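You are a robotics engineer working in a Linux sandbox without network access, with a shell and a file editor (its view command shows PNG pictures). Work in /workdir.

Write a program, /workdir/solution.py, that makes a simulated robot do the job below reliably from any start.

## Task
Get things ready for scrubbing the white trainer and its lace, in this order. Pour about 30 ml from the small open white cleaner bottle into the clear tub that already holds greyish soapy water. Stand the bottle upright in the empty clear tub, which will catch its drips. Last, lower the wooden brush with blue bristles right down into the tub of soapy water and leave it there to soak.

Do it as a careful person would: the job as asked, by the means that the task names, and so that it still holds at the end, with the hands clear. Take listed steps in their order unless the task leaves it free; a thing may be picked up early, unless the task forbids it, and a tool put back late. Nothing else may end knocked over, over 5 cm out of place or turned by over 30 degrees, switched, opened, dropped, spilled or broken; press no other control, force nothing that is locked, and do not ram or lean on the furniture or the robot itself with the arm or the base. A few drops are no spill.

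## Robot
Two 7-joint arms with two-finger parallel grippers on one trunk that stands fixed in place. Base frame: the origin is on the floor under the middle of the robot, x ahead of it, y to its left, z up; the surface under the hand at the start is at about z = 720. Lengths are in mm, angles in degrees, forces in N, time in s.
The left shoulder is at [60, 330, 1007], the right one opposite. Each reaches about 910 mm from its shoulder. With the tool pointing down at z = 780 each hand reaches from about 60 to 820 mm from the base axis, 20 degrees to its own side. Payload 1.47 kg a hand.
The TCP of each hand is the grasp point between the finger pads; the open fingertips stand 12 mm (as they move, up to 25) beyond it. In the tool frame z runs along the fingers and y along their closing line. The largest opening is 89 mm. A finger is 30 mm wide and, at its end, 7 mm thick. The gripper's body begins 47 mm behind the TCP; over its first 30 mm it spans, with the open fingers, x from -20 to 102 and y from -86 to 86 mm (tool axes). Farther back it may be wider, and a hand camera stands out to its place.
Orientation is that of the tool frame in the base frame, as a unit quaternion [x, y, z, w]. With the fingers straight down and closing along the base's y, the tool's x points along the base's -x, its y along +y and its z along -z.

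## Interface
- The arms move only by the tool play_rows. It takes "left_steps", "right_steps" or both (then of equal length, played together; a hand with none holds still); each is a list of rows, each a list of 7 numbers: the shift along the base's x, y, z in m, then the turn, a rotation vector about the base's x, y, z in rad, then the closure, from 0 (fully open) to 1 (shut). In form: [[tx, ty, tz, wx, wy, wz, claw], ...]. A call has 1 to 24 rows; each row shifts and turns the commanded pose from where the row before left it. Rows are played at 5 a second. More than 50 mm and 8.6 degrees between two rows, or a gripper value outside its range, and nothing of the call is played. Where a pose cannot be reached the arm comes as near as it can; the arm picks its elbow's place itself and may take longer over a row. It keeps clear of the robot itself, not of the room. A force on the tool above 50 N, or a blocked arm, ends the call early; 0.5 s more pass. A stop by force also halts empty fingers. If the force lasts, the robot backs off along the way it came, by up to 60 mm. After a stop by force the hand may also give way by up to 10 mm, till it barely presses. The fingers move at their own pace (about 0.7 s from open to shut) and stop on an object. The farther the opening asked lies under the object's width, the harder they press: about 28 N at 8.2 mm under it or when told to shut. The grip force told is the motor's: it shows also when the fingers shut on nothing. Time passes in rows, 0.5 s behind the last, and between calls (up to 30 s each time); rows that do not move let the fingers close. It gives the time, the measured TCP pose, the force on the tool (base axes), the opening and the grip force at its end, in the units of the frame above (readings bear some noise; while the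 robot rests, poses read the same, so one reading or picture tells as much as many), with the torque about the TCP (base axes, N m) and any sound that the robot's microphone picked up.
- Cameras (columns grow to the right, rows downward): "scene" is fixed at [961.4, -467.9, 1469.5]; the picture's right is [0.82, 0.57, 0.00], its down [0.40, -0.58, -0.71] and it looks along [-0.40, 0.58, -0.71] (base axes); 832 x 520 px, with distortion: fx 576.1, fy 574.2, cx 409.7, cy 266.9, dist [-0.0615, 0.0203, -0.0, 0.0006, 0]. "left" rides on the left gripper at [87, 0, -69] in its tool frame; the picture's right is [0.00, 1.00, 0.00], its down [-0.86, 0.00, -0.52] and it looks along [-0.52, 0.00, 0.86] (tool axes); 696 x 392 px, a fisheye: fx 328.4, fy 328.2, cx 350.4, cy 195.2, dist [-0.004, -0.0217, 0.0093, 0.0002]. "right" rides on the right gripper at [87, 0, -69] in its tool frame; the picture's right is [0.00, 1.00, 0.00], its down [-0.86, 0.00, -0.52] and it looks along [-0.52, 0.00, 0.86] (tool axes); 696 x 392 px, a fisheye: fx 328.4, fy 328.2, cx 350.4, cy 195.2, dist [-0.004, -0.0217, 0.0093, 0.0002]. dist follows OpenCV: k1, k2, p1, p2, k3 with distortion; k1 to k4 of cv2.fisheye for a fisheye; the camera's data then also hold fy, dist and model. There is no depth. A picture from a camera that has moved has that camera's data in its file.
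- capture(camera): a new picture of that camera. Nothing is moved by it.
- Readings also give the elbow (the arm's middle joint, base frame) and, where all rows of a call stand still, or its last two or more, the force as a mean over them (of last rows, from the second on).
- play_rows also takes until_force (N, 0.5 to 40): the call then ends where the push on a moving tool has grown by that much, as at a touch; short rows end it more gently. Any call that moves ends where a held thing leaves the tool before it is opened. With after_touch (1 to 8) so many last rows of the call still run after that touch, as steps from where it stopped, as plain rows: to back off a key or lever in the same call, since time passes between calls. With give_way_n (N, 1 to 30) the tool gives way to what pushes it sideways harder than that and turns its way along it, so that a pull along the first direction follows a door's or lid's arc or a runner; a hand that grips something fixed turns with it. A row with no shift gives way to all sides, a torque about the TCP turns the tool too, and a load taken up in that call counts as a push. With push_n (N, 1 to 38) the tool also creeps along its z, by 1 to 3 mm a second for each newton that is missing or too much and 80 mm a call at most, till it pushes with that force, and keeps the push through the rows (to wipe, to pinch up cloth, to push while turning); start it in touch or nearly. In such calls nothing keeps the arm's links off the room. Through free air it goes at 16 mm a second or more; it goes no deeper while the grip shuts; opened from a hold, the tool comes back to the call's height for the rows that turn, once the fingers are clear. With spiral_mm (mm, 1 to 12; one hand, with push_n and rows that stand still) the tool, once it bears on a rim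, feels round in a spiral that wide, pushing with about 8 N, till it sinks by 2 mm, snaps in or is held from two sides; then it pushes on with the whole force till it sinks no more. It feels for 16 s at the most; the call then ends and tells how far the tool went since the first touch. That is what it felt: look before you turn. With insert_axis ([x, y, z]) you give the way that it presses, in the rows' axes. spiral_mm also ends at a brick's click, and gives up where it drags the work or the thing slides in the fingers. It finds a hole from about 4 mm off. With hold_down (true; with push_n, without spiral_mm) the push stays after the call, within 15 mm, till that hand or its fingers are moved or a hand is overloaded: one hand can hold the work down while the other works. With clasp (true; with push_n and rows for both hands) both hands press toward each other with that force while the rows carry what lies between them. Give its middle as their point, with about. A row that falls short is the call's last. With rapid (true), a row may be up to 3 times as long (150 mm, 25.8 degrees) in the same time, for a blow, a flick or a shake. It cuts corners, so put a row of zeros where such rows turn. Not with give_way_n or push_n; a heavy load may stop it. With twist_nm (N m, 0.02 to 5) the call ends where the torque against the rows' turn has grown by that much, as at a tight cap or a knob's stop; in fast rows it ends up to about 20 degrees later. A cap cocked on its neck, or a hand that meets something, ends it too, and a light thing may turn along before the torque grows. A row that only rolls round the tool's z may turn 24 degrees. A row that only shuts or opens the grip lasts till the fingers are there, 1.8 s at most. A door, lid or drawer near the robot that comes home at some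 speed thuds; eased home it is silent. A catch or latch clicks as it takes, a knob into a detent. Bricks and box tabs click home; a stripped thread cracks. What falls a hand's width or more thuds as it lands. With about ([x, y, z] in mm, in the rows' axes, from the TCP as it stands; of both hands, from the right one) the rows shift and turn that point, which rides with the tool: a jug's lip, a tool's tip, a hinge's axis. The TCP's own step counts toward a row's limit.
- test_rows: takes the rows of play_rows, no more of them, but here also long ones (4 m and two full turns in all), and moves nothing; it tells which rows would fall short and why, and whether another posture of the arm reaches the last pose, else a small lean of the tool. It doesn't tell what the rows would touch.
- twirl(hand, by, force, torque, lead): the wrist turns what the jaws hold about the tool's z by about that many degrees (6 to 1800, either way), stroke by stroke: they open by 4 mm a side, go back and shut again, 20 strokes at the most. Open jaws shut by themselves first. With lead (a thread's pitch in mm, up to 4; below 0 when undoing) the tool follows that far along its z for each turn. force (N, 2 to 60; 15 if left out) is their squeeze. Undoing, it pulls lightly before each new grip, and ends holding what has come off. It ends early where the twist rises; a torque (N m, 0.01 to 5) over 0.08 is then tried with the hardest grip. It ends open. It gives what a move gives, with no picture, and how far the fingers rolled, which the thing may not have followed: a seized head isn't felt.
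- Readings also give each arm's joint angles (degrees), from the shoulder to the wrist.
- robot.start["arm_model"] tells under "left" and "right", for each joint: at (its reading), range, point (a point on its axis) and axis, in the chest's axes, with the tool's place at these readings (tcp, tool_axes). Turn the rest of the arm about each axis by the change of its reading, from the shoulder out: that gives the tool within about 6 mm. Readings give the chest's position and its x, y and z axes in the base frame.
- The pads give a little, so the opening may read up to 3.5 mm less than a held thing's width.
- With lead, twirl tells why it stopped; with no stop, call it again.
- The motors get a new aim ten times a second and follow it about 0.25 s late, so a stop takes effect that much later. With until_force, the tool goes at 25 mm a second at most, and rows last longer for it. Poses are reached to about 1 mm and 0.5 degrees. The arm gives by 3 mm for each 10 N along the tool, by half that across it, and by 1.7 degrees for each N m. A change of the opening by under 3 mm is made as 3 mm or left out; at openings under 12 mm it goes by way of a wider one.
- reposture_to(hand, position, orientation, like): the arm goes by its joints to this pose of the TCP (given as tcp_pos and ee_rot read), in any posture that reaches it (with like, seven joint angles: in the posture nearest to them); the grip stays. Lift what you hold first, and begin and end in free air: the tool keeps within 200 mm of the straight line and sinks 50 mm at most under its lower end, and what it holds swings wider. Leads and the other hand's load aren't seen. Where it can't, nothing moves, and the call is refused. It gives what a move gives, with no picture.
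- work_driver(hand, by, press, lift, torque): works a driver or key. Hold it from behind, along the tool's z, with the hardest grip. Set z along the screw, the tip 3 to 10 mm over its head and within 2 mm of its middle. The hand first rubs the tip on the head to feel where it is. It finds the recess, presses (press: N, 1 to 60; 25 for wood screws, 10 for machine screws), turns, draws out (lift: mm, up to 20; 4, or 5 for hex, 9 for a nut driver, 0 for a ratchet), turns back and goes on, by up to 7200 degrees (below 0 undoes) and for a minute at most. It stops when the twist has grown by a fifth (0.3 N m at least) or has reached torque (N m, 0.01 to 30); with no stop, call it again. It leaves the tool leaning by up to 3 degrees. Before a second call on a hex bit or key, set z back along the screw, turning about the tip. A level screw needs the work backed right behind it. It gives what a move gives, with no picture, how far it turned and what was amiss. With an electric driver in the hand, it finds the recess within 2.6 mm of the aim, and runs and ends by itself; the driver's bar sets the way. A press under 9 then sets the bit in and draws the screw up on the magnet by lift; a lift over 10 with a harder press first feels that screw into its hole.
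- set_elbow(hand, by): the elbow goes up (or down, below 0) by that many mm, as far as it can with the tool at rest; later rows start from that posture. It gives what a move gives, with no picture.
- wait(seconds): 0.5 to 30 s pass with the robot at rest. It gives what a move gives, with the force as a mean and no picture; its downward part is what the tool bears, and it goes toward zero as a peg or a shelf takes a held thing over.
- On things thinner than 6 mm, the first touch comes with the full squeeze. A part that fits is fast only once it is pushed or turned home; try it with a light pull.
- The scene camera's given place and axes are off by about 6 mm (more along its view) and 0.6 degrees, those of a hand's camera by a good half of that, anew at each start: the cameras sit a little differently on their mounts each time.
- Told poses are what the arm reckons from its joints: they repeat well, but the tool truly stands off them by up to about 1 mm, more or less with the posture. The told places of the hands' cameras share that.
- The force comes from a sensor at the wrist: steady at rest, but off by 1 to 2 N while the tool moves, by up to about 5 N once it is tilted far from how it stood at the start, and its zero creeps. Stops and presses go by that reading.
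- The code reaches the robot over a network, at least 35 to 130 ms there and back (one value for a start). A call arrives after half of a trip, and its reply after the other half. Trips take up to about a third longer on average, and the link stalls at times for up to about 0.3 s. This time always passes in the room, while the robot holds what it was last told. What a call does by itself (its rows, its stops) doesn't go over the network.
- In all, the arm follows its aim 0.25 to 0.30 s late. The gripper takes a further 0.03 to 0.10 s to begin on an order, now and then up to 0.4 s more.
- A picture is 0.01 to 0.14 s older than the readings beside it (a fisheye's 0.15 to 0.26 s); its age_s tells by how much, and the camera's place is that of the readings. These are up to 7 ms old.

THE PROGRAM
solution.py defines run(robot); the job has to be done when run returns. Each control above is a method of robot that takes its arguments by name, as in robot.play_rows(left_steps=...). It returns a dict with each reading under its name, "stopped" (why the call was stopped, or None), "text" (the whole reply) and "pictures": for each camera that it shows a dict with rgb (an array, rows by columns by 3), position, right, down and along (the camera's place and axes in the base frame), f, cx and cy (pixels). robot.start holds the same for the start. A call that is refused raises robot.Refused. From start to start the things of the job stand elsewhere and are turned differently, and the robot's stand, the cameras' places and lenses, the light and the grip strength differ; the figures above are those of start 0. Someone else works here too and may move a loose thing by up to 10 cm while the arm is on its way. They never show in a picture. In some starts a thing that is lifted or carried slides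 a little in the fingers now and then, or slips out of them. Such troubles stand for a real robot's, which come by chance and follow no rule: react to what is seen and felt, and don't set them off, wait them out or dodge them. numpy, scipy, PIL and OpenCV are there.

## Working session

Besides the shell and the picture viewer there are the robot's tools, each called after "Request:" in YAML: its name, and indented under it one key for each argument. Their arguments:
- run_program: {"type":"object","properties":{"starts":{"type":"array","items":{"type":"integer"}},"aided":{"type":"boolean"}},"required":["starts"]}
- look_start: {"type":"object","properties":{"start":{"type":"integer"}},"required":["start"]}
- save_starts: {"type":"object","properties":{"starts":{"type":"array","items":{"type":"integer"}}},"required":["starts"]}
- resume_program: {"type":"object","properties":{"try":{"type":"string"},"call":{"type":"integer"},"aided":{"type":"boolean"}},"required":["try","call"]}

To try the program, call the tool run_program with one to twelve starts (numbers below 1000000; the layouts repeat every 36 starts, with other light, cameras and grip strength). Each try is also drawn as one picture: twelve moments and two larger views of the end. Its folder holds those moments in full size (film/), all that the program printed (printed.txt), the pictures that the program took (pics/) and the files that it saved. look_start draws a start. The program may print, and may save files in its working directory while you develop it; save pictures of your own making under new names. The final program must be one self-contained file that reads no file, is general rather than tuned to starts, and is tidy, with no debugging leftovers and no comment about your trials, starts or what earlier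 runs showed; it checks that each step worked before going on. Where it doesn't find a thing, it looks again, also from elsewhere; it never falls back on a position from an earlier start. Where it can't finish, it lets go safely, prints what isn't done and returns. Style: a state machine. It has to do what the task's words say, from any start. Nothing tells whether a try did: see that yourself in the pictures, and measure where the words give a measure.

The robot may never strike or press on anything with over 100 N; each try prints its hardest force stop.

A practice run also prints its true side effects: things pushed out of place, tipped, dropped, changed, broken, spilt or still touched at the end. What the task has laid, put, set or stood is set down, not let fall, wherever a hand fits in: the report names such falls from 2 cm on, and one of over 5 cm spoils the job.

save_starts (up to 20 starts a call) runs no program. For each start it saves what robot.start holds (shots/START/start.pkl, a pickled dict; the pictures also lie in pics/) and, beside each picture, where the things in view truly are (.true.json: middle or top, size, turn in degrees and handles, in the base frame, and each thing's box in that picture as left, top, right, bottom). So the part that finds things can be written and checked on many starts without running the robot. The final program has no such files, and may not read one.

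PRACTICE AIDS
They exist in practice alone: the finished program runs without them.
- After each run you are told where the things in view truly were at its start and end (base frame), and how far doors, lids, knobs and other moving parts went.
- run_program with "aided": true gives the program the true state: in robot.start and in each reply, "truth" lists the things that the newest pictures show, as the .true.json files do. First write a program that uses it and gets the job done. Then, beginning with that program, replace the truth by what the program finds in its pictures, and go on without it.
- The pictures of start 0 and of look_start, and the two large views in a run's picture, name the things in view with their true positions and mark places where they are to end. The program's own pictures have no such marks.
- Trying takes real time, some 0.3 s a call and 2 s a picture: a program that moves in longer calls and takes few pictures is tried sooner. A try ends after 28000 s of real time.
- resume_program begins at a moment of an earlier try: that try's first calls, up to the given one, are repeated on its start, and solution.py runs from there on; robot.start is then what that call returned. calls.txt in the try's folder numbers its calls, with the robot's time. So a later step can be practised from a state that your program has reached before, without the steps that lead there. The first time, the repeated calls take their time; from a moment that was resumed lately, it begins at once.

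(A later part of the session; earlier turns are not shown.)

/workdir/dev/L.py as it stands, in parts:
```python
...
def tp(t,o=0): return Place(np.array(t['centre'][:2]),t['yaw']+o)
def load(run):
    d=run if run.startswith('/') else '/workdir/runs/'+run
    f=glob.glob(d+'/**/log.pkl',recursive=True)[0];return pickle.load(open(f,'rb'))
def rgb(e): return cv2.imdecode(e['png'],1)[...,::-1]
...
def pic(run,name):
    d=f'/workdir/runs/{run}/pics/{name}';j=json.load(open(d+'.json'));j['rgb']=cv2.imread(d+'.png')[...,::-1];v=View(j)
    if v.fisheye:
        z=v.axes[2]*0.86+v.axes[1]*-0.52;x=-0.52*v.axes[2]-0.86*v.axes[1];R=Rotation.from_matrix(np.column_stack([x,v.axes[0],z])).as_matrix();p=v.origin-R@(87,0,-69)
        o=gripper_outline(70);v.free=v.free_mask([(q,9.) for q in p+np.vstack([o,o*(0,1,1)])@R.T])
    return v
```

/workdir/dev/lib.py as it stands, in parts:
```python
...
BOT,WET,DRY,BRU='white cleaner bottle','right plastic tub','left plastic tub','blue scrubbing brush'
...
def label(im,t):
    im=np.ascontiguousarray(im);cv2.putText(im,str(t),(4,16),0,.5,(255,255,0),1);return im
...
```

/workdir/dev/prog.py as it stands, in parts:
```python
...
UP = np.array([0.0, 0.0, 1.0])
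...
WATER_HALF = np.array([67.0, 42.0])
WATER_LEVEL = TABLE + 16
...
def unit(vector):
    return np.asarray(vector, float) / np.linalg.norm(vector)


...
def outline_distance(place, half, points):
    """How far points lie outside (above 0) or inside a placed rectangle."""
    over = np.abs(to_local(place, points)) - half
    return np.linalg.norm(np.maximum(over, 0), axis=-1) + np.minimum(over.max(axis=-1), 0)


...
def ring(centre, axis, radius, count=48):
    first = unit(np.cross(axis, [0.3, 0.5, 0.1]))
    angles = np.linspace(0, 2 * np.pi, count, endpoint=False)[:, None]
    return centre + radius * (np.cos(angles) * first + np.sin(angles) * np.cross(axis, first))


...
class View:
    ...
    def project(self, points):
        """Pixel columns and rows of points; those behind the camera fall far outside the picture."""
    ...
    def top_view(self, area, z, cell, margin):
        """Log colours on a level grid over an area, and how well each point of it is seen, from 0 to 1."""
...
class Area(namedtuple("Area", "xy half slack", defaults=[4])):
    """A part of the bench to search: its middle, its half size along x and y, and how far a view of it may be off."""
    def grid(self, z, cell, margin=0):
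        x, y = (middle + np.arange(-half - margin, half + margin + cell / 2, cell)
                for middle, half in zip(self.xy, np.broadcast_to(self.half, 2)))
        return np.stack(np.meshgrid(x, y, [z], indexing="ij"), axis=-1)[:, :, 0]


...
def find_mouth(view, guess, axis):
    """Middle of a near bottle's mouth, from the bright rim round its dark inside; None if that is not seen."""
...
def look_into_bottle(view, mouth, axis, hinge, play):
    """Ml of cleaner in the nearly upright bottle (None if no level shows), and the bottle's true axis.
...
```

Request:
run_program:
  starts: [1012,1013,1014,1015,1016,1017,1018,1019,1020,1021,1022,1040]

```text
start 1012: the program ran to its end; ended at 181 s after 106 calls; force stops 0; side effects: none; picture: runs/024_start1012/film.png
truly, at the start (base frame, mm): white cleaner bottle middle [810.0, 221.0, 777.0], turned 153.0 degrees; right plastic tub middle [580.0, 60.0, 751.0], turned 0.0 degrees; left plastic tub middle [650.0, -110.0, 751.0], turned -90.0 degrees; blue scrubbing brush middle [725.0, 166.0, 737.0], turned 64.0 degrees; purple toothbrush middle [574.0, 211.0, 728.0], turned 40.0 degrees; black suede brush middle [630.0, 309.0, 730.0], turned -20.0 degrees
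truly, at the end (base frame, mm): white cleaner bottle middle [645.0, -108.0, 781.0], turned 125.0 degrees; right plastic tub middle [581.0, 60.0, 751.0], turned 0.0 degrees; left plastic tub middle [650.0, -110.0, 751.0], turned -90.0 degrees; blue scrubbing brush middle [586.0, 69.0, 741.0], turned -91.0 degrees; white shoelace middle [555.0, 479.0, 735.0]; black suede brush middle [630.0, 309.0, 730.0], turned -20.0 degrees; purple toothbrush middle [574.0, 211.0, 728.0], turned 40.0 degrees; unlaced white trainer middle [680.0, 536.0, 773.0], turned -138.0 degrees; red cloth middle [739.0, 404.0, 733.0], its own corners [[571.0, 409.0, 743.0], [752.0, 394.0, 725.0], [831.0, 487.0, 723.0], [788.0, 413.0, 773.0]], 45% lying open; sponge middle [730.0, -280.0, 736.0]
truly, parts that move: spray bottle trigger turns from 0 (shut) to 20 (open) degrees: -0 at the start, -0 to -0 on the way, -0 at the end
Done: about 30 ml poured, the bottle stands in the empty tub, the brush soaks.

start 1013: the program ran to its end; ended at 318 s after 195 calls; force stops 0; side effects: none; picture: runs/024_start1013/film.png
truly, at the start (base frame, mm): white cleaner bottle middle [760.0, -147.0, 777.0], turned -129.0 degrees; right plastic tub middle [568.0, -6.0, 751.0], turned -111.0 degrees; left plastic tub middle [600.0, -185.0, 751.0], turned 97.0 degrees; blue scrubbing brush middle [809.0, 141.0, 737.0], turned -47.0 degrees; purple toothbrush middle [574.0, 161.0, 728.0], turned 40.0 degrees
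truly, at the end (base frame, mm): white cleaner bottle middle [600.0, -185.0, 781.0], turned -129.0 degrees; right plastic tub middle [568.0, -6.0, 751.0], turned -111.0 degrees; left plastic tub middle [600.0, -185.0, 751.0], turned 97.0 degrees; blue scrubbing brush middle [570.0, -5.0, 741.0], turned -20.0 degrees; white shoelace middle [555.0, 429.0, 735.0]; unlaced white trainer middle [680.0, 486.0, 773.0], turned -138.0 degrees; black suede brush middle [630.0, 259.0, 730.0], turned -20.0 degrees; sponge middle [730.0, -330.0, 736.0]; purple toothbrush middle [574.0, 161.0, 728.0], turned 40.0 degrees; red cloth middle [739.0, 354.0, 733.0], its own corners [[571.0, 359.0, 743.0], [752.0, 344.0, 725.0], [831.0, 437.0, 723.0], [788.0, 363.0, 773.0]], 45% lying open
truly, parts that move: spray bottle trigger turns from 0 (shut) to 20 (open) degrees: -0 at the start, -0 to -0 on the way, -0 at the end
take_bottle: the held thing has slipped
take_bottle: the bottle has slid too far down
Done: about 30 ml poured, the bottle stands in the empty tub, the brush soaks.

start 1014: the program ran to its end; ended at 169 s after 106 calls; force stops 0; side effects: none; picture: runs/024_start1014/film.png
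truly, at the start (base frame, mm): white cleaner bottle middle [716.0, 108.0, 777.0], turned -63.0 degrees; right plastic tub middle [625.0, 5.0, 751.0], turned -94.0 degrees; left plastic tub middle [650.0, -160.0, 751.0], turned -90.0 degrees; blue scrubbing brush middle [808.0, 148.0, 737.0], turned -81.0 degrees; purple toothbrush middle [574.0, 161.0, 728.0], turned 40.0 degrees; sponge middle [730.0, -330.0, 736.0]
truly, at the end (base frame, mm): white cleaner bottle middle [650.0, -160.0, 781.0], turned -80.0 degrees; right plastic tub middle [625.0, 5.0, 751.0], turned -94.0 degrees; left plastic tub middle [650.0, -160.0, 751.0], turned -90.0 degrees; blue scrubbing brush middle [619.0, 5.0, 741.0], turned -4.0 degrees; white shoelace middle [555.0, 429.0, 735.0]; unlaced white trainer middle [680.0, 486.0, 773.0], turned -138.0 degrees; black suede brush middle [630.0, 259.0, 730.0], turned -20.0 degrees; sponge middle [730.0, -330.0, 736.0]; purple toothbrush middle [574.0, 161.0, 728.0], turned 40.0 degrees; red cloth middle [739.0, 354.0, 733.0], its own corners [[571.0, 359.0, 743.0], [752.0, 344.0, 725.0], [831.0, 437.0, 723.0], [788.0, 363.0, 773.0]], 45% lying open
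truly, parts that move: spray bottle trigger turns from 0 (shut) to 20 (open) degrees: -0 at the start, -0 to -0 on the way, -0 at the end
Done: about 31 ml poured, the bottle stands in the empty tub, the brush soaks.

start 1015: the program ran to its end; ended at 181 s after 105 calls; force stops 0; side effects: none; picture: runs/024_start1015/film.png
truly, at the start (base frame, mm): white cleaner bottle middle [862.0, 237.0, 777.0], turned -7.0 degrees; right plastic tub middle [598.0, 48.0, 751.0], turned -115.0 degrees; left plastic tub middle [650.0, -110.0, 751.0], turned -90.0 degrees; blue scrubbing brush middle [794.0, 172.0, 737.0], turned -178.0 degrees; purple toothbrush middle [574.0, 211.0, 728.0], turned 40.0 degrees; black suede brush middle [630.0, 309.0, 730.0], turned -20.0 degrees
truly, at the end (base frame, mm): white cleaner bottle middle [656.0, -112.0, 781.0], turned -37.0 degrees; right plastic tub middle [598.0, 48.0, 751.0], turned -115.0 degrees; left plastic tub middle [650.0, -110.0, 751.0], turned -90.0 degrees; blue scrubbing brush middle [600.0, 46.0, 741.0], turned 155.0 degrees; white shoelace middle [555.0, 479.0, 735.0]; black suede brush middle [630.0, 309.0, 730.0], turned -20.0 degrees; purple toothbrush middle [574.0, 211.0, 728.0], turned 40.0 degrees; unlaced white trainer middle [680.0, 536.0, 773.0], turned -138.0 degrees; red cloth middle [739.0, 404.0, 733.0], its own corners [[571.0, 409.0, 743.0], [752.0, 394.0, 725.0], [831.0, 487.0, 723.0], [788.0, 413.0, 773.0]], 45% lying open; sponge middle [730.0, -280.0, 736.0]
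truly, parts that move: spray bottle trigger turns from 0 (shut) to 20 (open) degrees: -0 at the start, -0 to -0 on the way, -0 at the end
Done: about 31 ml poured, the bottle stands in the empty tub, the brush soaks.

start 1016: the program ran to its end; ended at 185 s after 106 calls; force stops 0; side effects: none; picture: runs/024_start1016/film.png
truly, at the start (base frame, mm): white cleaner bottle middle [862.0, -108.0, 777.0], turned -10.0 degrees; right plastic tub middle [602.0, 47.0, 751.0], turned -115.0 degrees; left plastic tub middle [700.0, -110.0, 751.0], turned -90.0 degrees; blue scrubbing brush middle [812.0, 194.0, 737.0], turned 55.0 degrees
truly, at the end (base frame, mm): white cleaner bottle middle [699.0, -113.0, 781.0], turned -6.0 degrees; right plastic tub middle [602.0, 47.0, 751.0], turned -115.0 degrees; left plastic tub middle [700.0, -110.0, 751.0], turned -90.0 degrees; blue scrubbing brush middle [602.0, 48.0, 741.0], turned -23.0 degrees; white shoelace middle [605.0, 479.0, 735.0]; black suede brush middle [680.0, 309.0, 730.0], turned -20.0 degrees; purple toothbrush middle [624.0, 211.0, 728.0], turned 40.0 degrees; unlaced white trainer middle [730.0, 536.0, 773.0], turned -138.0 degrees; red cloth middle [789.0, 404.0, 733.0], its own corners [[621.0, 409.0, 743.0], [802.0, 394.0, 725.0], [881.0, 487.0, 723.0], [838.0, 413.0, 773.0]], 45% lying open
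truly, parts that move: spray bottle trigger turns from 0 (shut) to 20 (open) degrees: -0 at the start, -0 to -0 on the way, -0 at the end; small spray bottle trigger turns from 0 (shut) to 20 (open) degrees: -0 at the start, -0 to -0 on the way, -0 at the end
Done: about 30 ml poured, the bottle stands in the empty tub, the brush soaks.

start 1017: the program ran to its end; ended at 172 s after 105 calls; force stops 0; side effects: none; picture: runs/024_start1017/film.png
truly, at the start (base frame, mm): white cleaner bottle middle [914.0, 247.0, 777.0], turned -131.0 degrees; right plastic tub middle [529.0, 5.0, 751.0], turned 87.0 degrees; left plastic tub middle [598.0, -172.0, 751.0], turned -70.0 degrees; blue scrubbing brush middle [787.0, 160.0, 737.0], turned -172.0 degrees; purple toothbrush middle [574.0, 161.0, 728.0], turned 40.0 degrees; black suede brush middle [630.0, 259.0, 730.0], turned -20.0 degrees; white shoelace middle [555.0, 429.0, 735.0]
truly, at the end (base frame, mm): white cleaner bottle middle [602.0, -172.0, 781.0], turned -169.0 degrees; right plastic tub middle [529.0, 5.0, 751.0], turned 87.0 degrees; left plastic tub middle [598.0, -172.0, 751.0], turned -70.0 degrees; blue scrubbing brush middle [529.0, 4.0, 741.0], turned 177.0 degrees; white shoelace middle [555.0, 429.0, 735.0]; unlaced white trainer middle [680.0, 486.0, 773.0], turned -138.0 degrees; black suede brush middle [630.0, 259.0, 730.0], turned -20.0 degrees; sponge middle [730.0, -330.0, 736.0]; purple toothbrush middle [574.0, 161.0, 728.0], turned 40.0 degrees; red cloth middle [739.0, 354.0, 733.0], its own corners [[571.0, 359.0, 743.0], [752.0, 344.0, 725.0], [831.0, 437.0, 723.0], [788.0, 363.0, 773.0]], 45% lying open
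truly, parts that move: spray bottle trigger turns from 0 (shut) to 20 (open) degrees: -0 at the start, -0 to -0 on the way, -0 at the end
Done: about 30 ml poured, the bottle stands in the empty tub, the brush soaks.

start 1018: the program ran to its end; ended at 175 s after 106 calls; force stops 0; side effects: none; picture: runs/024_start1018/film.png
truly, at the start (base frame, mm): white cleaner bottle middle [709.0, 5.0, 777.0], turned 65.0 degrees; right plastic tub middle [526.0, 71.0, 751.0], turned -89.0 degrees; left plastic tub middle [696.0, -123.0, 751.0], turned -113.0 degrees; blue scrubbing brush middle [795.0, 208.0, 737.0], turned 5.0 degrees; purple toothbrush middle [574.0, 211.0, 728.0], turned 40.0 degrees; black suede brush middle [630.0, 309.0, 730.0], turned -20.0 degrees; white shoelace middle [555.0, 479.0, 735.0]; sponge middle [730.0, -280.0, 736.0]
truly, at the end (base frame, mm): white cleaner bottle middle [700.0, -122.0, 781.0], turned 53.0 degrees; right plastic tub middle [526.0, 71.0, 751.0], turned -89.0 degrees; left plastic tub middle [696.0, -123.0, 751.0], turned -113.0 degrees; blue scrubbing brush middle [524.0, 69.0, 741.0], turned 1.0 degrees; white shoelace middle [555.0, 479.0, 735.0]; black suede brush middle [630.0, 309.0, 730.0], turned -20.0 degrees; purple toothbrush middle [574.0, 211.0, 728.0], turned 40.0 degrees; unlaced white trainer middle [680.0, 536.0, 773.0], turned -138.0 degrees; red cloth middle [739.0, 404.0, 733.0], its own corners [[571.0, 409.0, 743.0], [752.0, 394.0, 725.0], [831.0, 487.0, 723.0], [788.0, 413.0, 773.0]], 45% lying open; sponge middle [730.0, -280.0, 736.0]
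truly, parts that move: spray bottle trigger turns from 0 (shut) to 20 (open) degrees: -0 at the start, -0 to -0 on the way, -0 at the end
Done: about 30 ml poured, the bottle stands in the empty tub, the brush soaks.

start 1019: the program ran to its end; ended at 180 s after 105 calls; force stops 0; side effects: none; picture: runs/024_start1019/film.png
truly, at the start (base frame, mm): white cleaner bottle middle [889.0, 84.0, 777.0], turned -9.0 degrees; right plastic tub middle [607.0, 13.0, 751.0], turned -87.0 degrees; left plastic tub middle [650.0, -160.0, 751.0], turned -90.0 degrees; blue scrubbing brush middle [742.0, 131.0, 737.0], turned 75.0 degrees; purple toothbrush middle [574.0, 162.0, 728.0], turned 40.0 degrees; black suede brush middle [630.0, 259.0, 730.0], turned -20.0 degrees; white shoelace middle [555.0, 430.0, 735.0]
truly, at the end (base frame, mm): white cleaner bottle middle [650.0, -157.0, 781.0], turned -39.0 degrees; right plastic tub middle [607.0, 13.0, 751.0], turned -87.0 degrees; left plastic tub middle [650.0, -160.0, 751.0], turned -90.0 degrees; blue scrubbing brush middle [604.0, 13.0, 741.0], turned -176.0 degrees; white shoelace middle [555.0, 430.0, 735.0]; unlaced white trainer middle [680.0, 486.0, 773.0], turned -138.0 degrees; black suede brush middle [630.0, 259.0, 730.0], turned -20.0 degrees; sponge middle [730.0, -330.0, 736.0]; purple toothbrush middle [574.0, 162.0, 728.0], turned 40.0 degrees; red cloth middle [739.0, 354.0, 733.0], its own corners [[571.0, 359.0, 743.0], [752.0, 344.0, 725.0], [830.0, 437.0, 723.0], [788.0, 363.0, 773.0]], 45% lying open
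truly, parts that move: spray bottle trigger turns from 0 (shut) to 20 (open) degrees: -0 at the start, -0 to -0 on the way, -0 at the end
Done: about 31 ml poured, the bottle stands in the empty tub, the brush soaks.

start 1020: the program ran to its end; ended at 178 s after 105 calls; force stops 0; side effects: none; picture: runs/024_start1020/film.png
truly, at the start (base frame, mm): white cleaner bottle middle [904.0, 66.0, 777.0], turned -5.0 degrees; right plastic tub middle [613.0, -12.0, 751.0], turned -76.0 degrees; left plastic tub middle [659.0, -190.0, 751.0], turned -104.0 degrees; blue scrubbing brush middle [808.0, 166.0, 737.0], turned 113.0 degrees; purple toothbrush middle [574.0, 161.0, 728.0], turned 40.0 degrees; black suede brush middle [630.0, 259.0, 730.0], turned -20.0 degrees; white shoelace middle [555.0, 429.0, 735.0]
truly, at the end (base frame, mm): white cleaner bottle middle [659.0, -191.0, 781.0], turned -40.0 degrees; right plastic tub middle [613.0, -12.0, 751.0], turned -76.0 degrees; left plastic tub middle [659.0, -190.0, 751.0], turned -104.0 degrees; blue scrubbing brush middle [616.0, -9.0, 741.0], turned -166.0 degrees; white shoelace middle [555.0, 429.0, 735.0]; unlaced white trainer middle [680.0, 486.0, 773.0], turned -138.0 degrees; black suede brush middle [630.0, 259.0, 730.0], turned -20.0 degrees; sponge middle [730.0, -330.0, 736.0]; purple toothbrush middle [574.0, 161.0, 728.0], turned 40.0 degrees; red cloth middle [739.0, 354.0, 733.0], its own corners [[571.0, 359.0, 743.0], [752.0, 344.0, 725.0], [831.0, 437.0, 723.0], [788.0, 363.0, 773.0]], 45% lying open
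truly, parts that move: spray bottle trigger turns from 0 (shut) to 20 (open) degrees: -0 at the start, -0 to -0 on the way, -0 at the end
Done: about 33 ml poured, the bottle stands in the empty tub, the brush soaks.

start 1021: the program ran to its end; ended at 238 s after 141 calls; force stops 0; side effects: none; picture: runs/024_start1021/film.png
truly, at the start (base frame, mm): white cleaner bottle middle [850.0, -29.0, 777.0], turned 179.0 degrees; right plastic tub middle [580.0, 10.0, 751.0], turned 0.0 degrees; left plastic tub middle [618.0, -171.0, 751.0], turned -88.0 degrees; blue scrubbing brush middle [832.0, 134.0, 737.0], turned -150.0 degrees; purple toothbrush middle [574.0, 161.0, 728.0], turned 40.0 degrees; black suede brush middle [630.0, 259.0, 730.0], turned -20.0 degrees; white shoelace middle [555.0, 429.0, 735.0]; sponge middle [730.0, -330.0, 736.0]
truly, at the end (base frame, mm): white cleaner bottle middle [616.0, -168.0, 781.0], turned 173.0 degrees; right plastic tub middle [582.0, 10.0, 751.0], turned -1.0 degrees; left plastic tub middle [618.0, -171.0, 751.0], turned -88.0 degrees; blue scrubbing brush middle [585.0, 15.0, 741.0], turned 89.0 degrees; white shoelace middle [555.0, 429.0, 735.0]; unlaced white trainer middle [680.0, 486.0, 773.0], turned -138.0 degrees; black suede brush middle [630.0, 259.0, 730.0], turned -20.0 degrees; sponge middle [730.0, -330.0, 736.0]; purple toothbrush middle [574.0, 161.0, 728.0], turned 40.0 degrees; red cloth middle [739.0, 354.0, 733.0], its own corners [[571.0, 359.0, 743.0], [752.0, 344.0, 725.0], [831.0, 437.0, 723.0], [788.0, 363.0, 773.0]], 45% lying open
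truly, parts that move: spray bottle trigger turns from 0 (shut) to 20 (open) degrees: -0 at the start, -0 to -0 on the way, -0 at the end
Done: about 33 ml poured, the bottle stands in the empty tub, the brush soaks.

start 1022: the program ran to its end; ended at 304 s after 178 calls; force stops 0; side effects: none; picture: runs/024_start1022/film.png
truly, at the start (base frame, mm): white cleaner bottle middle [870.0, 183.0, 777.0], turned -116.0 degrees; right plastic tub middle [580.0, 60.0, 751.0], turned 0.0 degrees; left plastic tub middle [650.0, -110.0, 751.0], turned -90.0 degrees; blue scrubbing brush middle [747.0, 144.0, 737.0], turned 81.0 degrees; sponge middle [730.0, -280.0, 736.0]; purple toothbrush middle [574.0, 212.0, 728.0], turned 40.0 degrees
truly, at the end (base frame, mm): white cleaner bottle middle [648.0, -105.0, 781.0], turned -144.0 degrees; right plastic tub middle [580.0, 60.0, 751.0], turned 0.0 degrees; left plastic tub middle [650.0, -110.0, 751.0], turned -90.0 degrees; blue scrubbing brush middle [579.0, 66.0, 741.0], turned 89.0 degrees; white shoelace middle [555.0, 480.0, 735.0]; black suede brush middle [630.0, 309.0, 730.0], turned -20.0 degrees; purple toothbrush middle [574.0, 212.0, 728.0], turned 40.0 degrees; unlaced white trainer middle [680.0, 536.0, 773.0], turned -138.0 degrees; red cloth middle [739.0, 404.0, 733.0], its own corners [[571.0, 409.0, 743.0], [752.0, 394.0, 725.0], [830.0, 487.0, 723.0], [788.0, 413.0, 773.0]], 45% lying open; sponge middle [730.0, -280.0, 736.0]
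truly, parts that move: spray bottle trigger turns from 0 (shut) to 20 (open) degrees: -0 at the start, -0 to -0 on the way, -0 at the end
take_bottle: the held thing has slipped
take_brush: the held thing has slipped
Done: about 41 ml poured, the bottle stands in the empty tub, the brush soaks.

start 1040: the program ran to its end; ended at 188 s after 117 calls; force stops 0; side effects: none; picture: runs/024_start1040/film.png
truly, at the start (base frame, mm): white cleaner bottle middle [927.0, -175.0, 777.0], turned 63.0 degrees; right plastic tub middle [526.0, -233.0, 751.0], turned -89.0 degrees; left plastic tub middle [612.0, -367.0, 751.0], turned 86.0 degrees; blue scrubbing brush middle [733.0, -65.0, 737.0], turned -18.0 degrees; purple toothbrush middle [574.0, -38.0, 728.0], turned 40.0 degrees; black suede brush middle [630.0, 59.0, 730.0], turned -20.0 degrees; white shoelace middle [555.0, 230.0, 735.0]
truly, at the end (base frame, mm): white cleaner bottle middle [609.0, -365.0, 781.0], turned 50.0 degrees; right plastic tub middle [526.0, -232.0, 751.0], turned -89.0 degrees; left plastic tub middle [612.0, -367.0, 751.0], turned 86.0 degrees; blue scrubbing brush middle [523.0, -229.0, 741.0], turned 1.0 degrees; lace loop middle [590.0, 617.0, 813.0]; white shoelace middle [555.0, 230.0, 735.0]; unlaced white trainer middle [680.0, 286.0, 773.0], turned -138.0 degrees; laced white trainer middle [584.0, 640.0, 777.0], turned -2.0 degrees; sponge middle [730.0, -530.0, 736.0]
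truly, parts that move: spray bottle trigger turns from 0 (shut) to 20 (open) degrees: -0 at the start, -0 to -0 on the way, -0 at the end
Done: about 30 ml poured, the bottle stands in the empty tub, the brush soaks.
```

```bash
cd /workdir/dev; cat > t_pg.py <<'E'
from L import *
def tool(v):
    z=v.axes[2]*0.86+v.axes[1]*-0.52;x=-0.52*v.axes[2]-0.86*v.axes[1];R=Rotation.from_matrix(np.column_stack([x,v.axes[0],z])).as_matrix();return v.origin-R@(87,0,-69),R
ims=[]
for run in sys.argv[1:]:
    out=[]
    for f in sorted(glob.glob(f'/workdir/runs/{run}/pics/*[tt].png')):
        n=os.path.basename(f)[:-4];v=pic(run,n);p,R=tool(v)
        if not(780<p[2]<935) or not -.72<R[2,2]<-.3 or abs(R[2,1])>.1: continue
        m=find_mouth(v,p+42*UP+8*unit(R[:,2]*(1,1,0)),UP)
        if m is None or np.linalg.norm(m-p)>55: continue
        try: V,a2=look_into_bottle(v,m,UP,R[:,1],4)
        except Trouble: V,a2=None,UP
        off=np.linalg.norm(np.cross(v.origin-m,a2));pv=np.degrees(np.arccos(min(1,a2[2])))
        out.append('%s'%(V and round(float(V))))
        u=v.project(m);K=2.4;c=cv2.resize(cv2.getRectSubPix(v.rgb,(111,111),tuple(u)),None,fx=K,fy=K,interpolation=cv2.INTER_CUBIC)
        c=np.clip(c*1.6,0,255).astype(np.uint8)
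        if V:
            for W,col in((V/4,(255,255,0)),(V,(255,0,0))):
                for q in v.project(ring(m-(112-W/1.11)*a2,a2,18.8,24)): cv2.circle(c,tuple(((q-u+55.5)*K).astype(int).tolist()),1,col,-1)
        ims.append(label(c,f'{n[:3]} V{V or 0:.1f} off{off:.0f} pv{pv:.1f} h{m[2]-p[2]:.0f}'))
    print(run,' '.join(out))
grid(ims[:20],5,'a')
E
python t_pg.py 024_start1022
```

```text
024_start1022 57 58 43 None None 56 18 None 16
```

View /workdir/view/a.png

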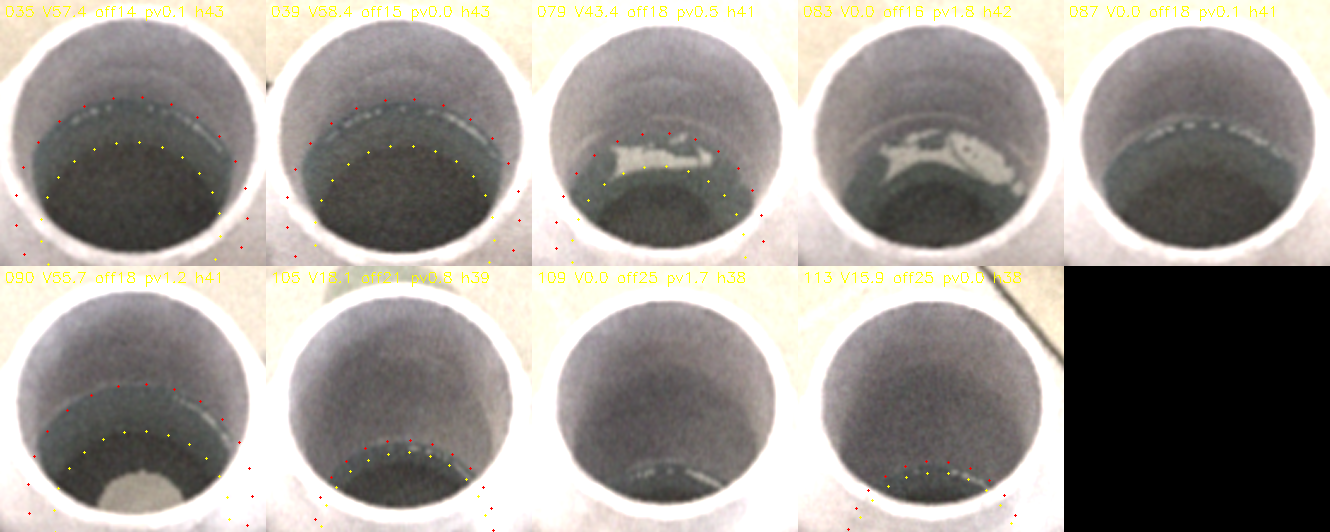

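```bash
cd /workdir/dev; ls ../runs/024_start1022/pics | grep png | tr '\n' ' '; sed -n 78,108p ../runs/024_start1022/calls.txt | tr '\n' ';'; python - <<'E'
from L import *
def tool(v):
    z=v.axes[2]*0.86+v.axes[1]*-0.52;x=-0.52*v.axes[2]-0.86*v.axes[1];R=Rotation.from_matrix(np.column_stack([x,v.axes[0],z])).as_matrix();return v.origin-R@(87,0,-69),R
ims=[];a=None
for f in sorted(glob.glob('/workdir/runs/024_start1022/pics/*left.png')):
    n=os.path.basename(f)[:-4]
    if not 83<=int(n[:3])<=113: continue
    v=pic('024_start1022',n);p,R=tool(v)
    if a is None: a=R.T@UP;m=R.T@(42*UP+10*unit(R[:,2]*(1,1,0)))
    mm=find_mouth(v,p+R@m,R@a)
    print(n,p.round(),'dip %.1f tilt %.1f'%(np.degrees(np.arcsin(-R[2,2])),np.degrees(np.arccos(np.clip((R@a)[2],-1,1)))),mm is not None and (R.T@(mm-p)).round(1))
    ims.append(label(v.rgb.astype(np.uint8),n))
grid(ims[1:7],2,'a')
E
```

```text
000_left.png 000_right.png 000_scene.png 005_left.png 006_right.png 007_scene.png 012_left.png 013_right.png 018_left.png 019_right.png 025_left.png 026_scene.png 029_left.png 030_scene.png 035_left.png 036_scene.png 039_left.png 048_left.png 049_right.png 050_scene.png 055_left.png 056_right.png 061_left.png 062_right.png 069_left.png 070_scene.png 073_left.png 074_scene.png 079_left.png 080_scene.png 083_left.png 087_left.png 090_left.png 091_scene.png 096_left.png 097_scene.png 105_left.png 106_scene.png 109_left.png 110_scene.png 113_left.png 114_scene.png 121_left.png 122_scene.png 126_left.png 127_scene.png 131_left.png 132_scene.png 137_left.png 138_scene.png 147_left.png 148_right.png 149_scene.png 153_left.png 154_right.png 159_left.png 160_right.png 165_left.png 166_scene.png 170_left.png 171_scene.png 176_left.png 177_scene.png 183_left.png 184_scene.png 187_left.png 188_scene.png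 194_left.png 195_scene.png 78 132.0 s capture;79 135.7 s play_rows;80 139.5 s play_rows;81 140.6 s wait;82 140.7 s capture;83 140.8 s capture;84 147.3 s play_rows;85 153.9 s wait;86 159.3 s play_rows;87 161.5 s play_rows;88 162.6 s wait;89 162.7 s capture;90 162.8 s capture;91 166.0 s play_rows;92 167.1 s wait;93 167.2 s capture;94 167.4 s capture;95 171.1 s play_rows;96 172.2 s wait;97 172.3 s capture;98 172.5 s capture;99 178.6 s play_rows;100 181.2 s play_rows;101 183.3 s play_rows;102 185.8 s play_rows;103 186.9 s wait;104 187.0 s capture;105 187.2 s capture;106 189.9 s play_rows;107 191.1 s reposture_to;108 192.2 s wait;083_left [864. 183. 792.] dip 35.2 tilt 0.0 [ 40.8  -0.9 -14.2]
087_left [864. 183. 923.] dip 35.3 tilt 0.1 [ 40.8  -0.8 -14.1]
090_left [477. 117. 924.] dip 36.4 tilt 1.4 [ 40.7  -0.7 -14. ]
096_left [606.  98. 844.] dip 23.3 tilt 63.5 [ 40.9  -1.  -14.4]
105_left [478. 116. 925.] dip 35.2 tilt 0.2 [ 39.9  -0.8 -11.3]
109_left [536. -19. 924.] dip 34.8 tilt 0.5 [39.7 -0.8 -8.5]
113_left [637. -97. 883.] dip 33.1 tilt 2.1 [39.7 -0.8 -8.5]
```

View /workdir/view/a.png

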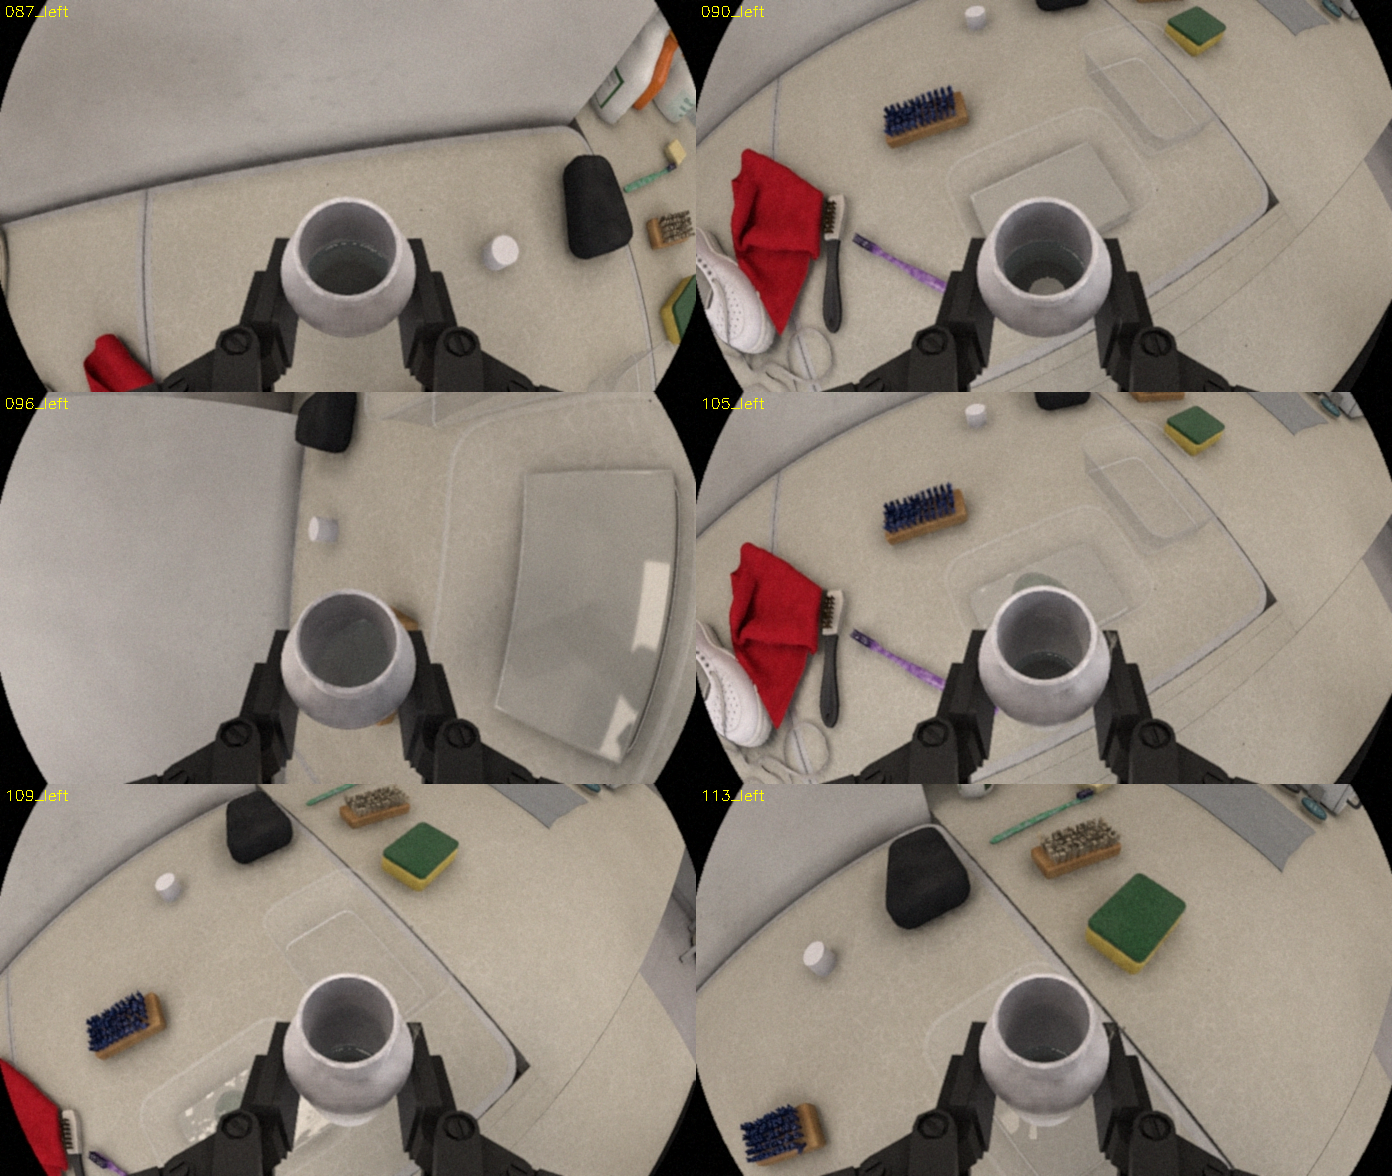

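```bash
cd /workdir/dev; cat > t_pa.py <<'E'
from L import *
import re
ims=[]
for d in sorted(sum((glob.glob('/workdir/runs/'+g) for g in sys.argv[1:]),[])):
    run=os.path.basename(d);k=int(run.split('start')[1])%36;T={}
    for f in glob.glob(f'/workdir/shots/{k}/pics/*.true.json'):
        j=json.load(open(f));j=j['things'] if isinstance(j,dict) else j
        for t in j: T[t['name']]=t
    w=tp(T[WET],90);names=[os.path.basename(f)[:-4] for f in sorted(glob.glob(d+'/pics/*[tt].png'))]
    area=Area(w.xy,80);ins=outline_distance(w,WATER_HALF,area.grid(0,1))<-1;best=[]
    for n in names[-9:-2]:
        v=pic(run,n);c,wt=v.top_view(area,WATER_LEVEL,1,0)
        if (wt[ins]>0).mean()<.8: continue
        g=cv2.GaussianBlur(c[...,1]-c[...,0],(0,0),1.5);b=np.percentile(g[ins&(wt>0)],35)
        m=(g-b>.035)&ins&(wt>0)&(c.mean(2)>np.median(c.mean(2)[ins])-.4)
        lab,nn=ndimage.label(m)
        if not nn: continue
        m=ndimage.binary_fill_holes(lab==np.bincount(lab[lab>0]).argmax())
        im=np.clip((np.exp(c)-10)*1.2,0,255).astype(np.uint8);im[m&~ndimage.binary_erosion(m)]=(255,0,0)
        best.append((wt[ins].mean(),int(m.sum()),im,n))
    said=re.findall(r'about (\d+)',open(d+'/printed.txt').read())
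    best.sort(key=lambda b:-b[1]);print(run,said,[b[1] for b in best])
    if best: ims.append(label(cv2.resize(best[0][2],None,fx=1.4,fy=1.4),run[-4:]+' %d'%best[0][1]))
grid(ims,6,'a')
E
python t_pa.py '024*' '021*'
```

```text
021_start1000 ['30'] [2013, 1699, 1411]
021_start1001 ['30'] [3462, 2167, 1878]
021_start1002 ['30'] [4161, 1950]
021_start1003 ['34'] [2967, 2314]
021_start1004 [] []
021_start1005 ['29'] [4045]
021_start1006 ['30'] [5507]
021_start1007 ['30'] [1624]
021_start1008 ['30'] [1768]
021_start1009 ['32'] [2466]
021_start1010 ['31'] [5353, 1556]
021_start1011 ['30'] [537]
024_start1012 ['30'] [5937]
024_start1013 ['30'] [2449, 1995, 1616]
024_start1014 ['31'] [2234, 2043, 2010]
024_start1015 ['31'] [3208]
024_start1016 ['30'] [1966, 1627]
024_start1017 ['30'] [3628]
024_start1018 ['30'] [3649, 1961]
024_start1019 ['31'] [5741]
024_start1020 ['33'] [1303]
024_start1021 ['33'] [2006]
024_start1022 ['41'] [6048, 1932]
024_start1040 ['30'] [5946]
```

View /workdir/view/a.png

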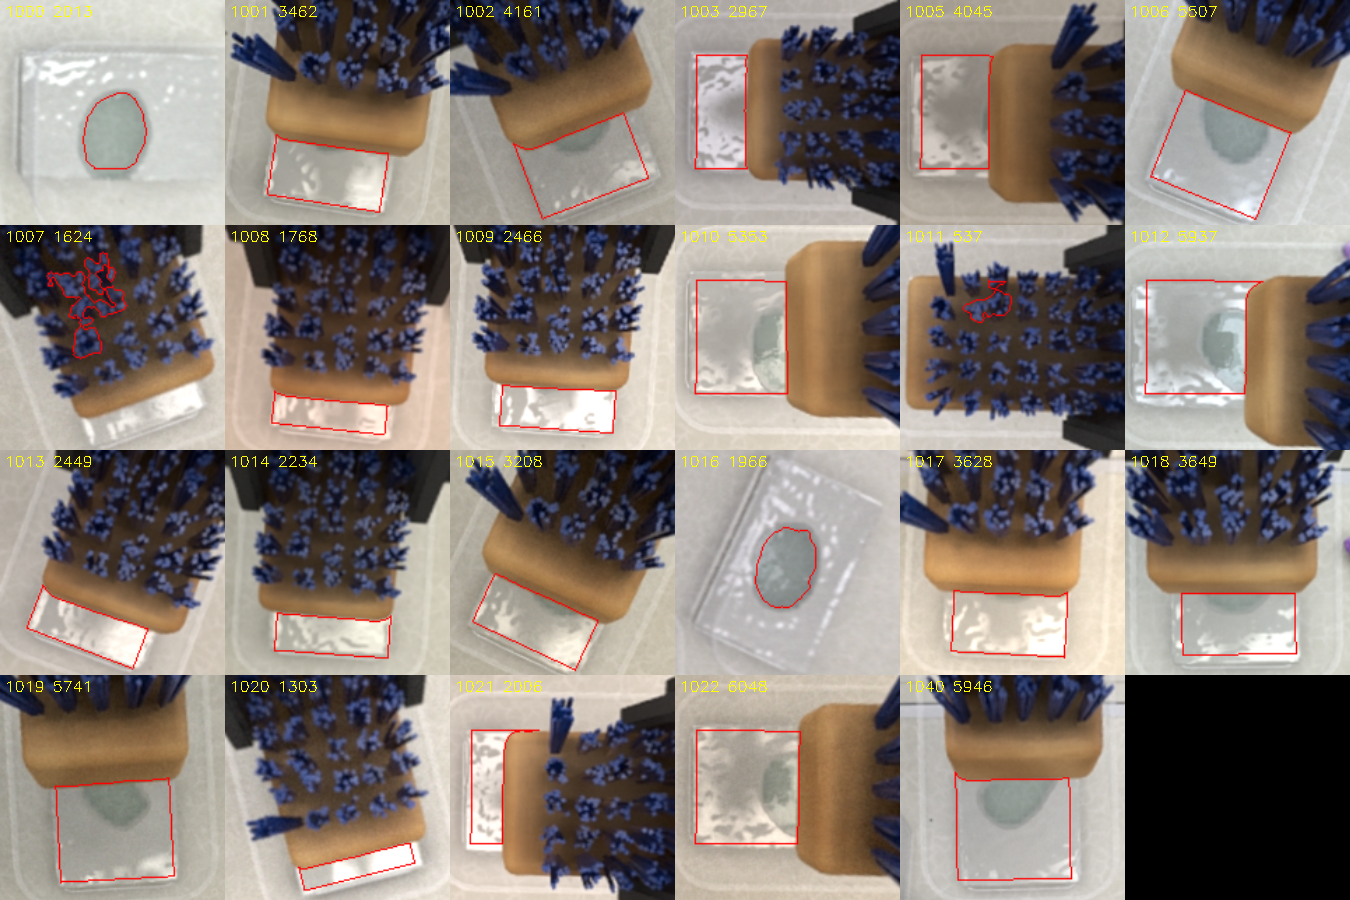

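```bash
cd /workdir/dev; python - <<'E'
s=open('t_pa.py').read()
s=s.replace("pics/*[tt].png","pics/*.png").replace("for n in names[-9:-2]:","for n in names[20:]:")
s=s.replace("        g=cv2.Gauss","        L=c.mean(2)[ins];\n        if np.mean(L<np.median(L)-.45)>.01 or np.mean((c[...,0]-c[...,2])[ins]>np.median((c[...,0]-c[...,2])[ins])+.15)>.01 or (wt[ins]>0).mean()<.97: continue\n        g=cv2.Gauss")
s=s.replace("        im=np.clip","        if not 500<m.sum()<4000 or abs(np.argwhere(m).mean(0)-80).max()>25: continue\n        im=np.clip")
s=s.replace("best.sort(key=lambda b:-b[1]);print(run,said,[b[1] for b in best])","best.sort(key=lambda b:b[1]);print(run,said,[b[1] for b in best][::max(1,len(best)//6)]);best=best[len(best)//2:]")
open('t_pa.py','w').write(s)
E
python t_pa.py '024*' '021*'
```

```text
021_start1000 ['30'] [1411, 1538, 1565, 1585, 1675, 1882, 1956]
021_start1001 ['30'] [730, 1742, 1778, 1801, 1878, 1958, 2061]
021_start1002 ['30'] [800, 1446, 1583, 1738, 1950]
021_start1003 ['34'] [2261, 2261, 2267, 2273, 2294, 2314]
021_start1004 [] [3046]
021_start1005 ['29'] [1958, 1972, 1977, 1992]
021_start1006 ['30'] [2179, 2184, 2194, 2214, 2239]
021_start1007 ['30'] [1179, 1850, 1851, 1865, 1878, 1883, 1908]
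021_start1008 ['30'] [1972, 2017, 2033, 2035, 2053, 2068, 2146]
021_start1009 ['32'] []
021_start1010 ['31'] [1556, 1628, 1917, 1929, 1936, 1956]
021_start1011 ['30'] [2015, 2173, 2173, 2177, 2236, 2237]
024_start1012 ['30'] [1880, 1906, 1909, 1912, 1944, 1949, 1951]
024_start1013 ['30'] [1616, 1740, 1805, 1823, 1845, 1904, 1941, 2068]
024_start1014 ['31'] [1569, 1574, 1637, 1723, 1943, 2010, 2043, 2120]
024_start1015 ['31'] [1924, 1945, 1958, 1985, 1986, 2008]
024_start1016 ['30'] [2088, 2104]
024_start1017 ['30'] [1608, 1622, 1636, 1684, 1719, 1723, 1733]
024_start1018 ['30'] [1633, 1881, 1900, 1906, 1915, 1936, 1991]
024_start1019 ['31'] [1558, 1576, 1577, 1588, 1590, 1620]
024_start1020 ['33'] []
024_start1021 ['33'] [2027, 2033, 2035, 2038]
024_start1022 ['41'] [1791, 1821, 1836, 1853, 1872, 1886, 1932]
024_start1040 ['30'] [1481, 1492, 1501, 1502, 1508, 1561, 1584, 1610, 1613]
```

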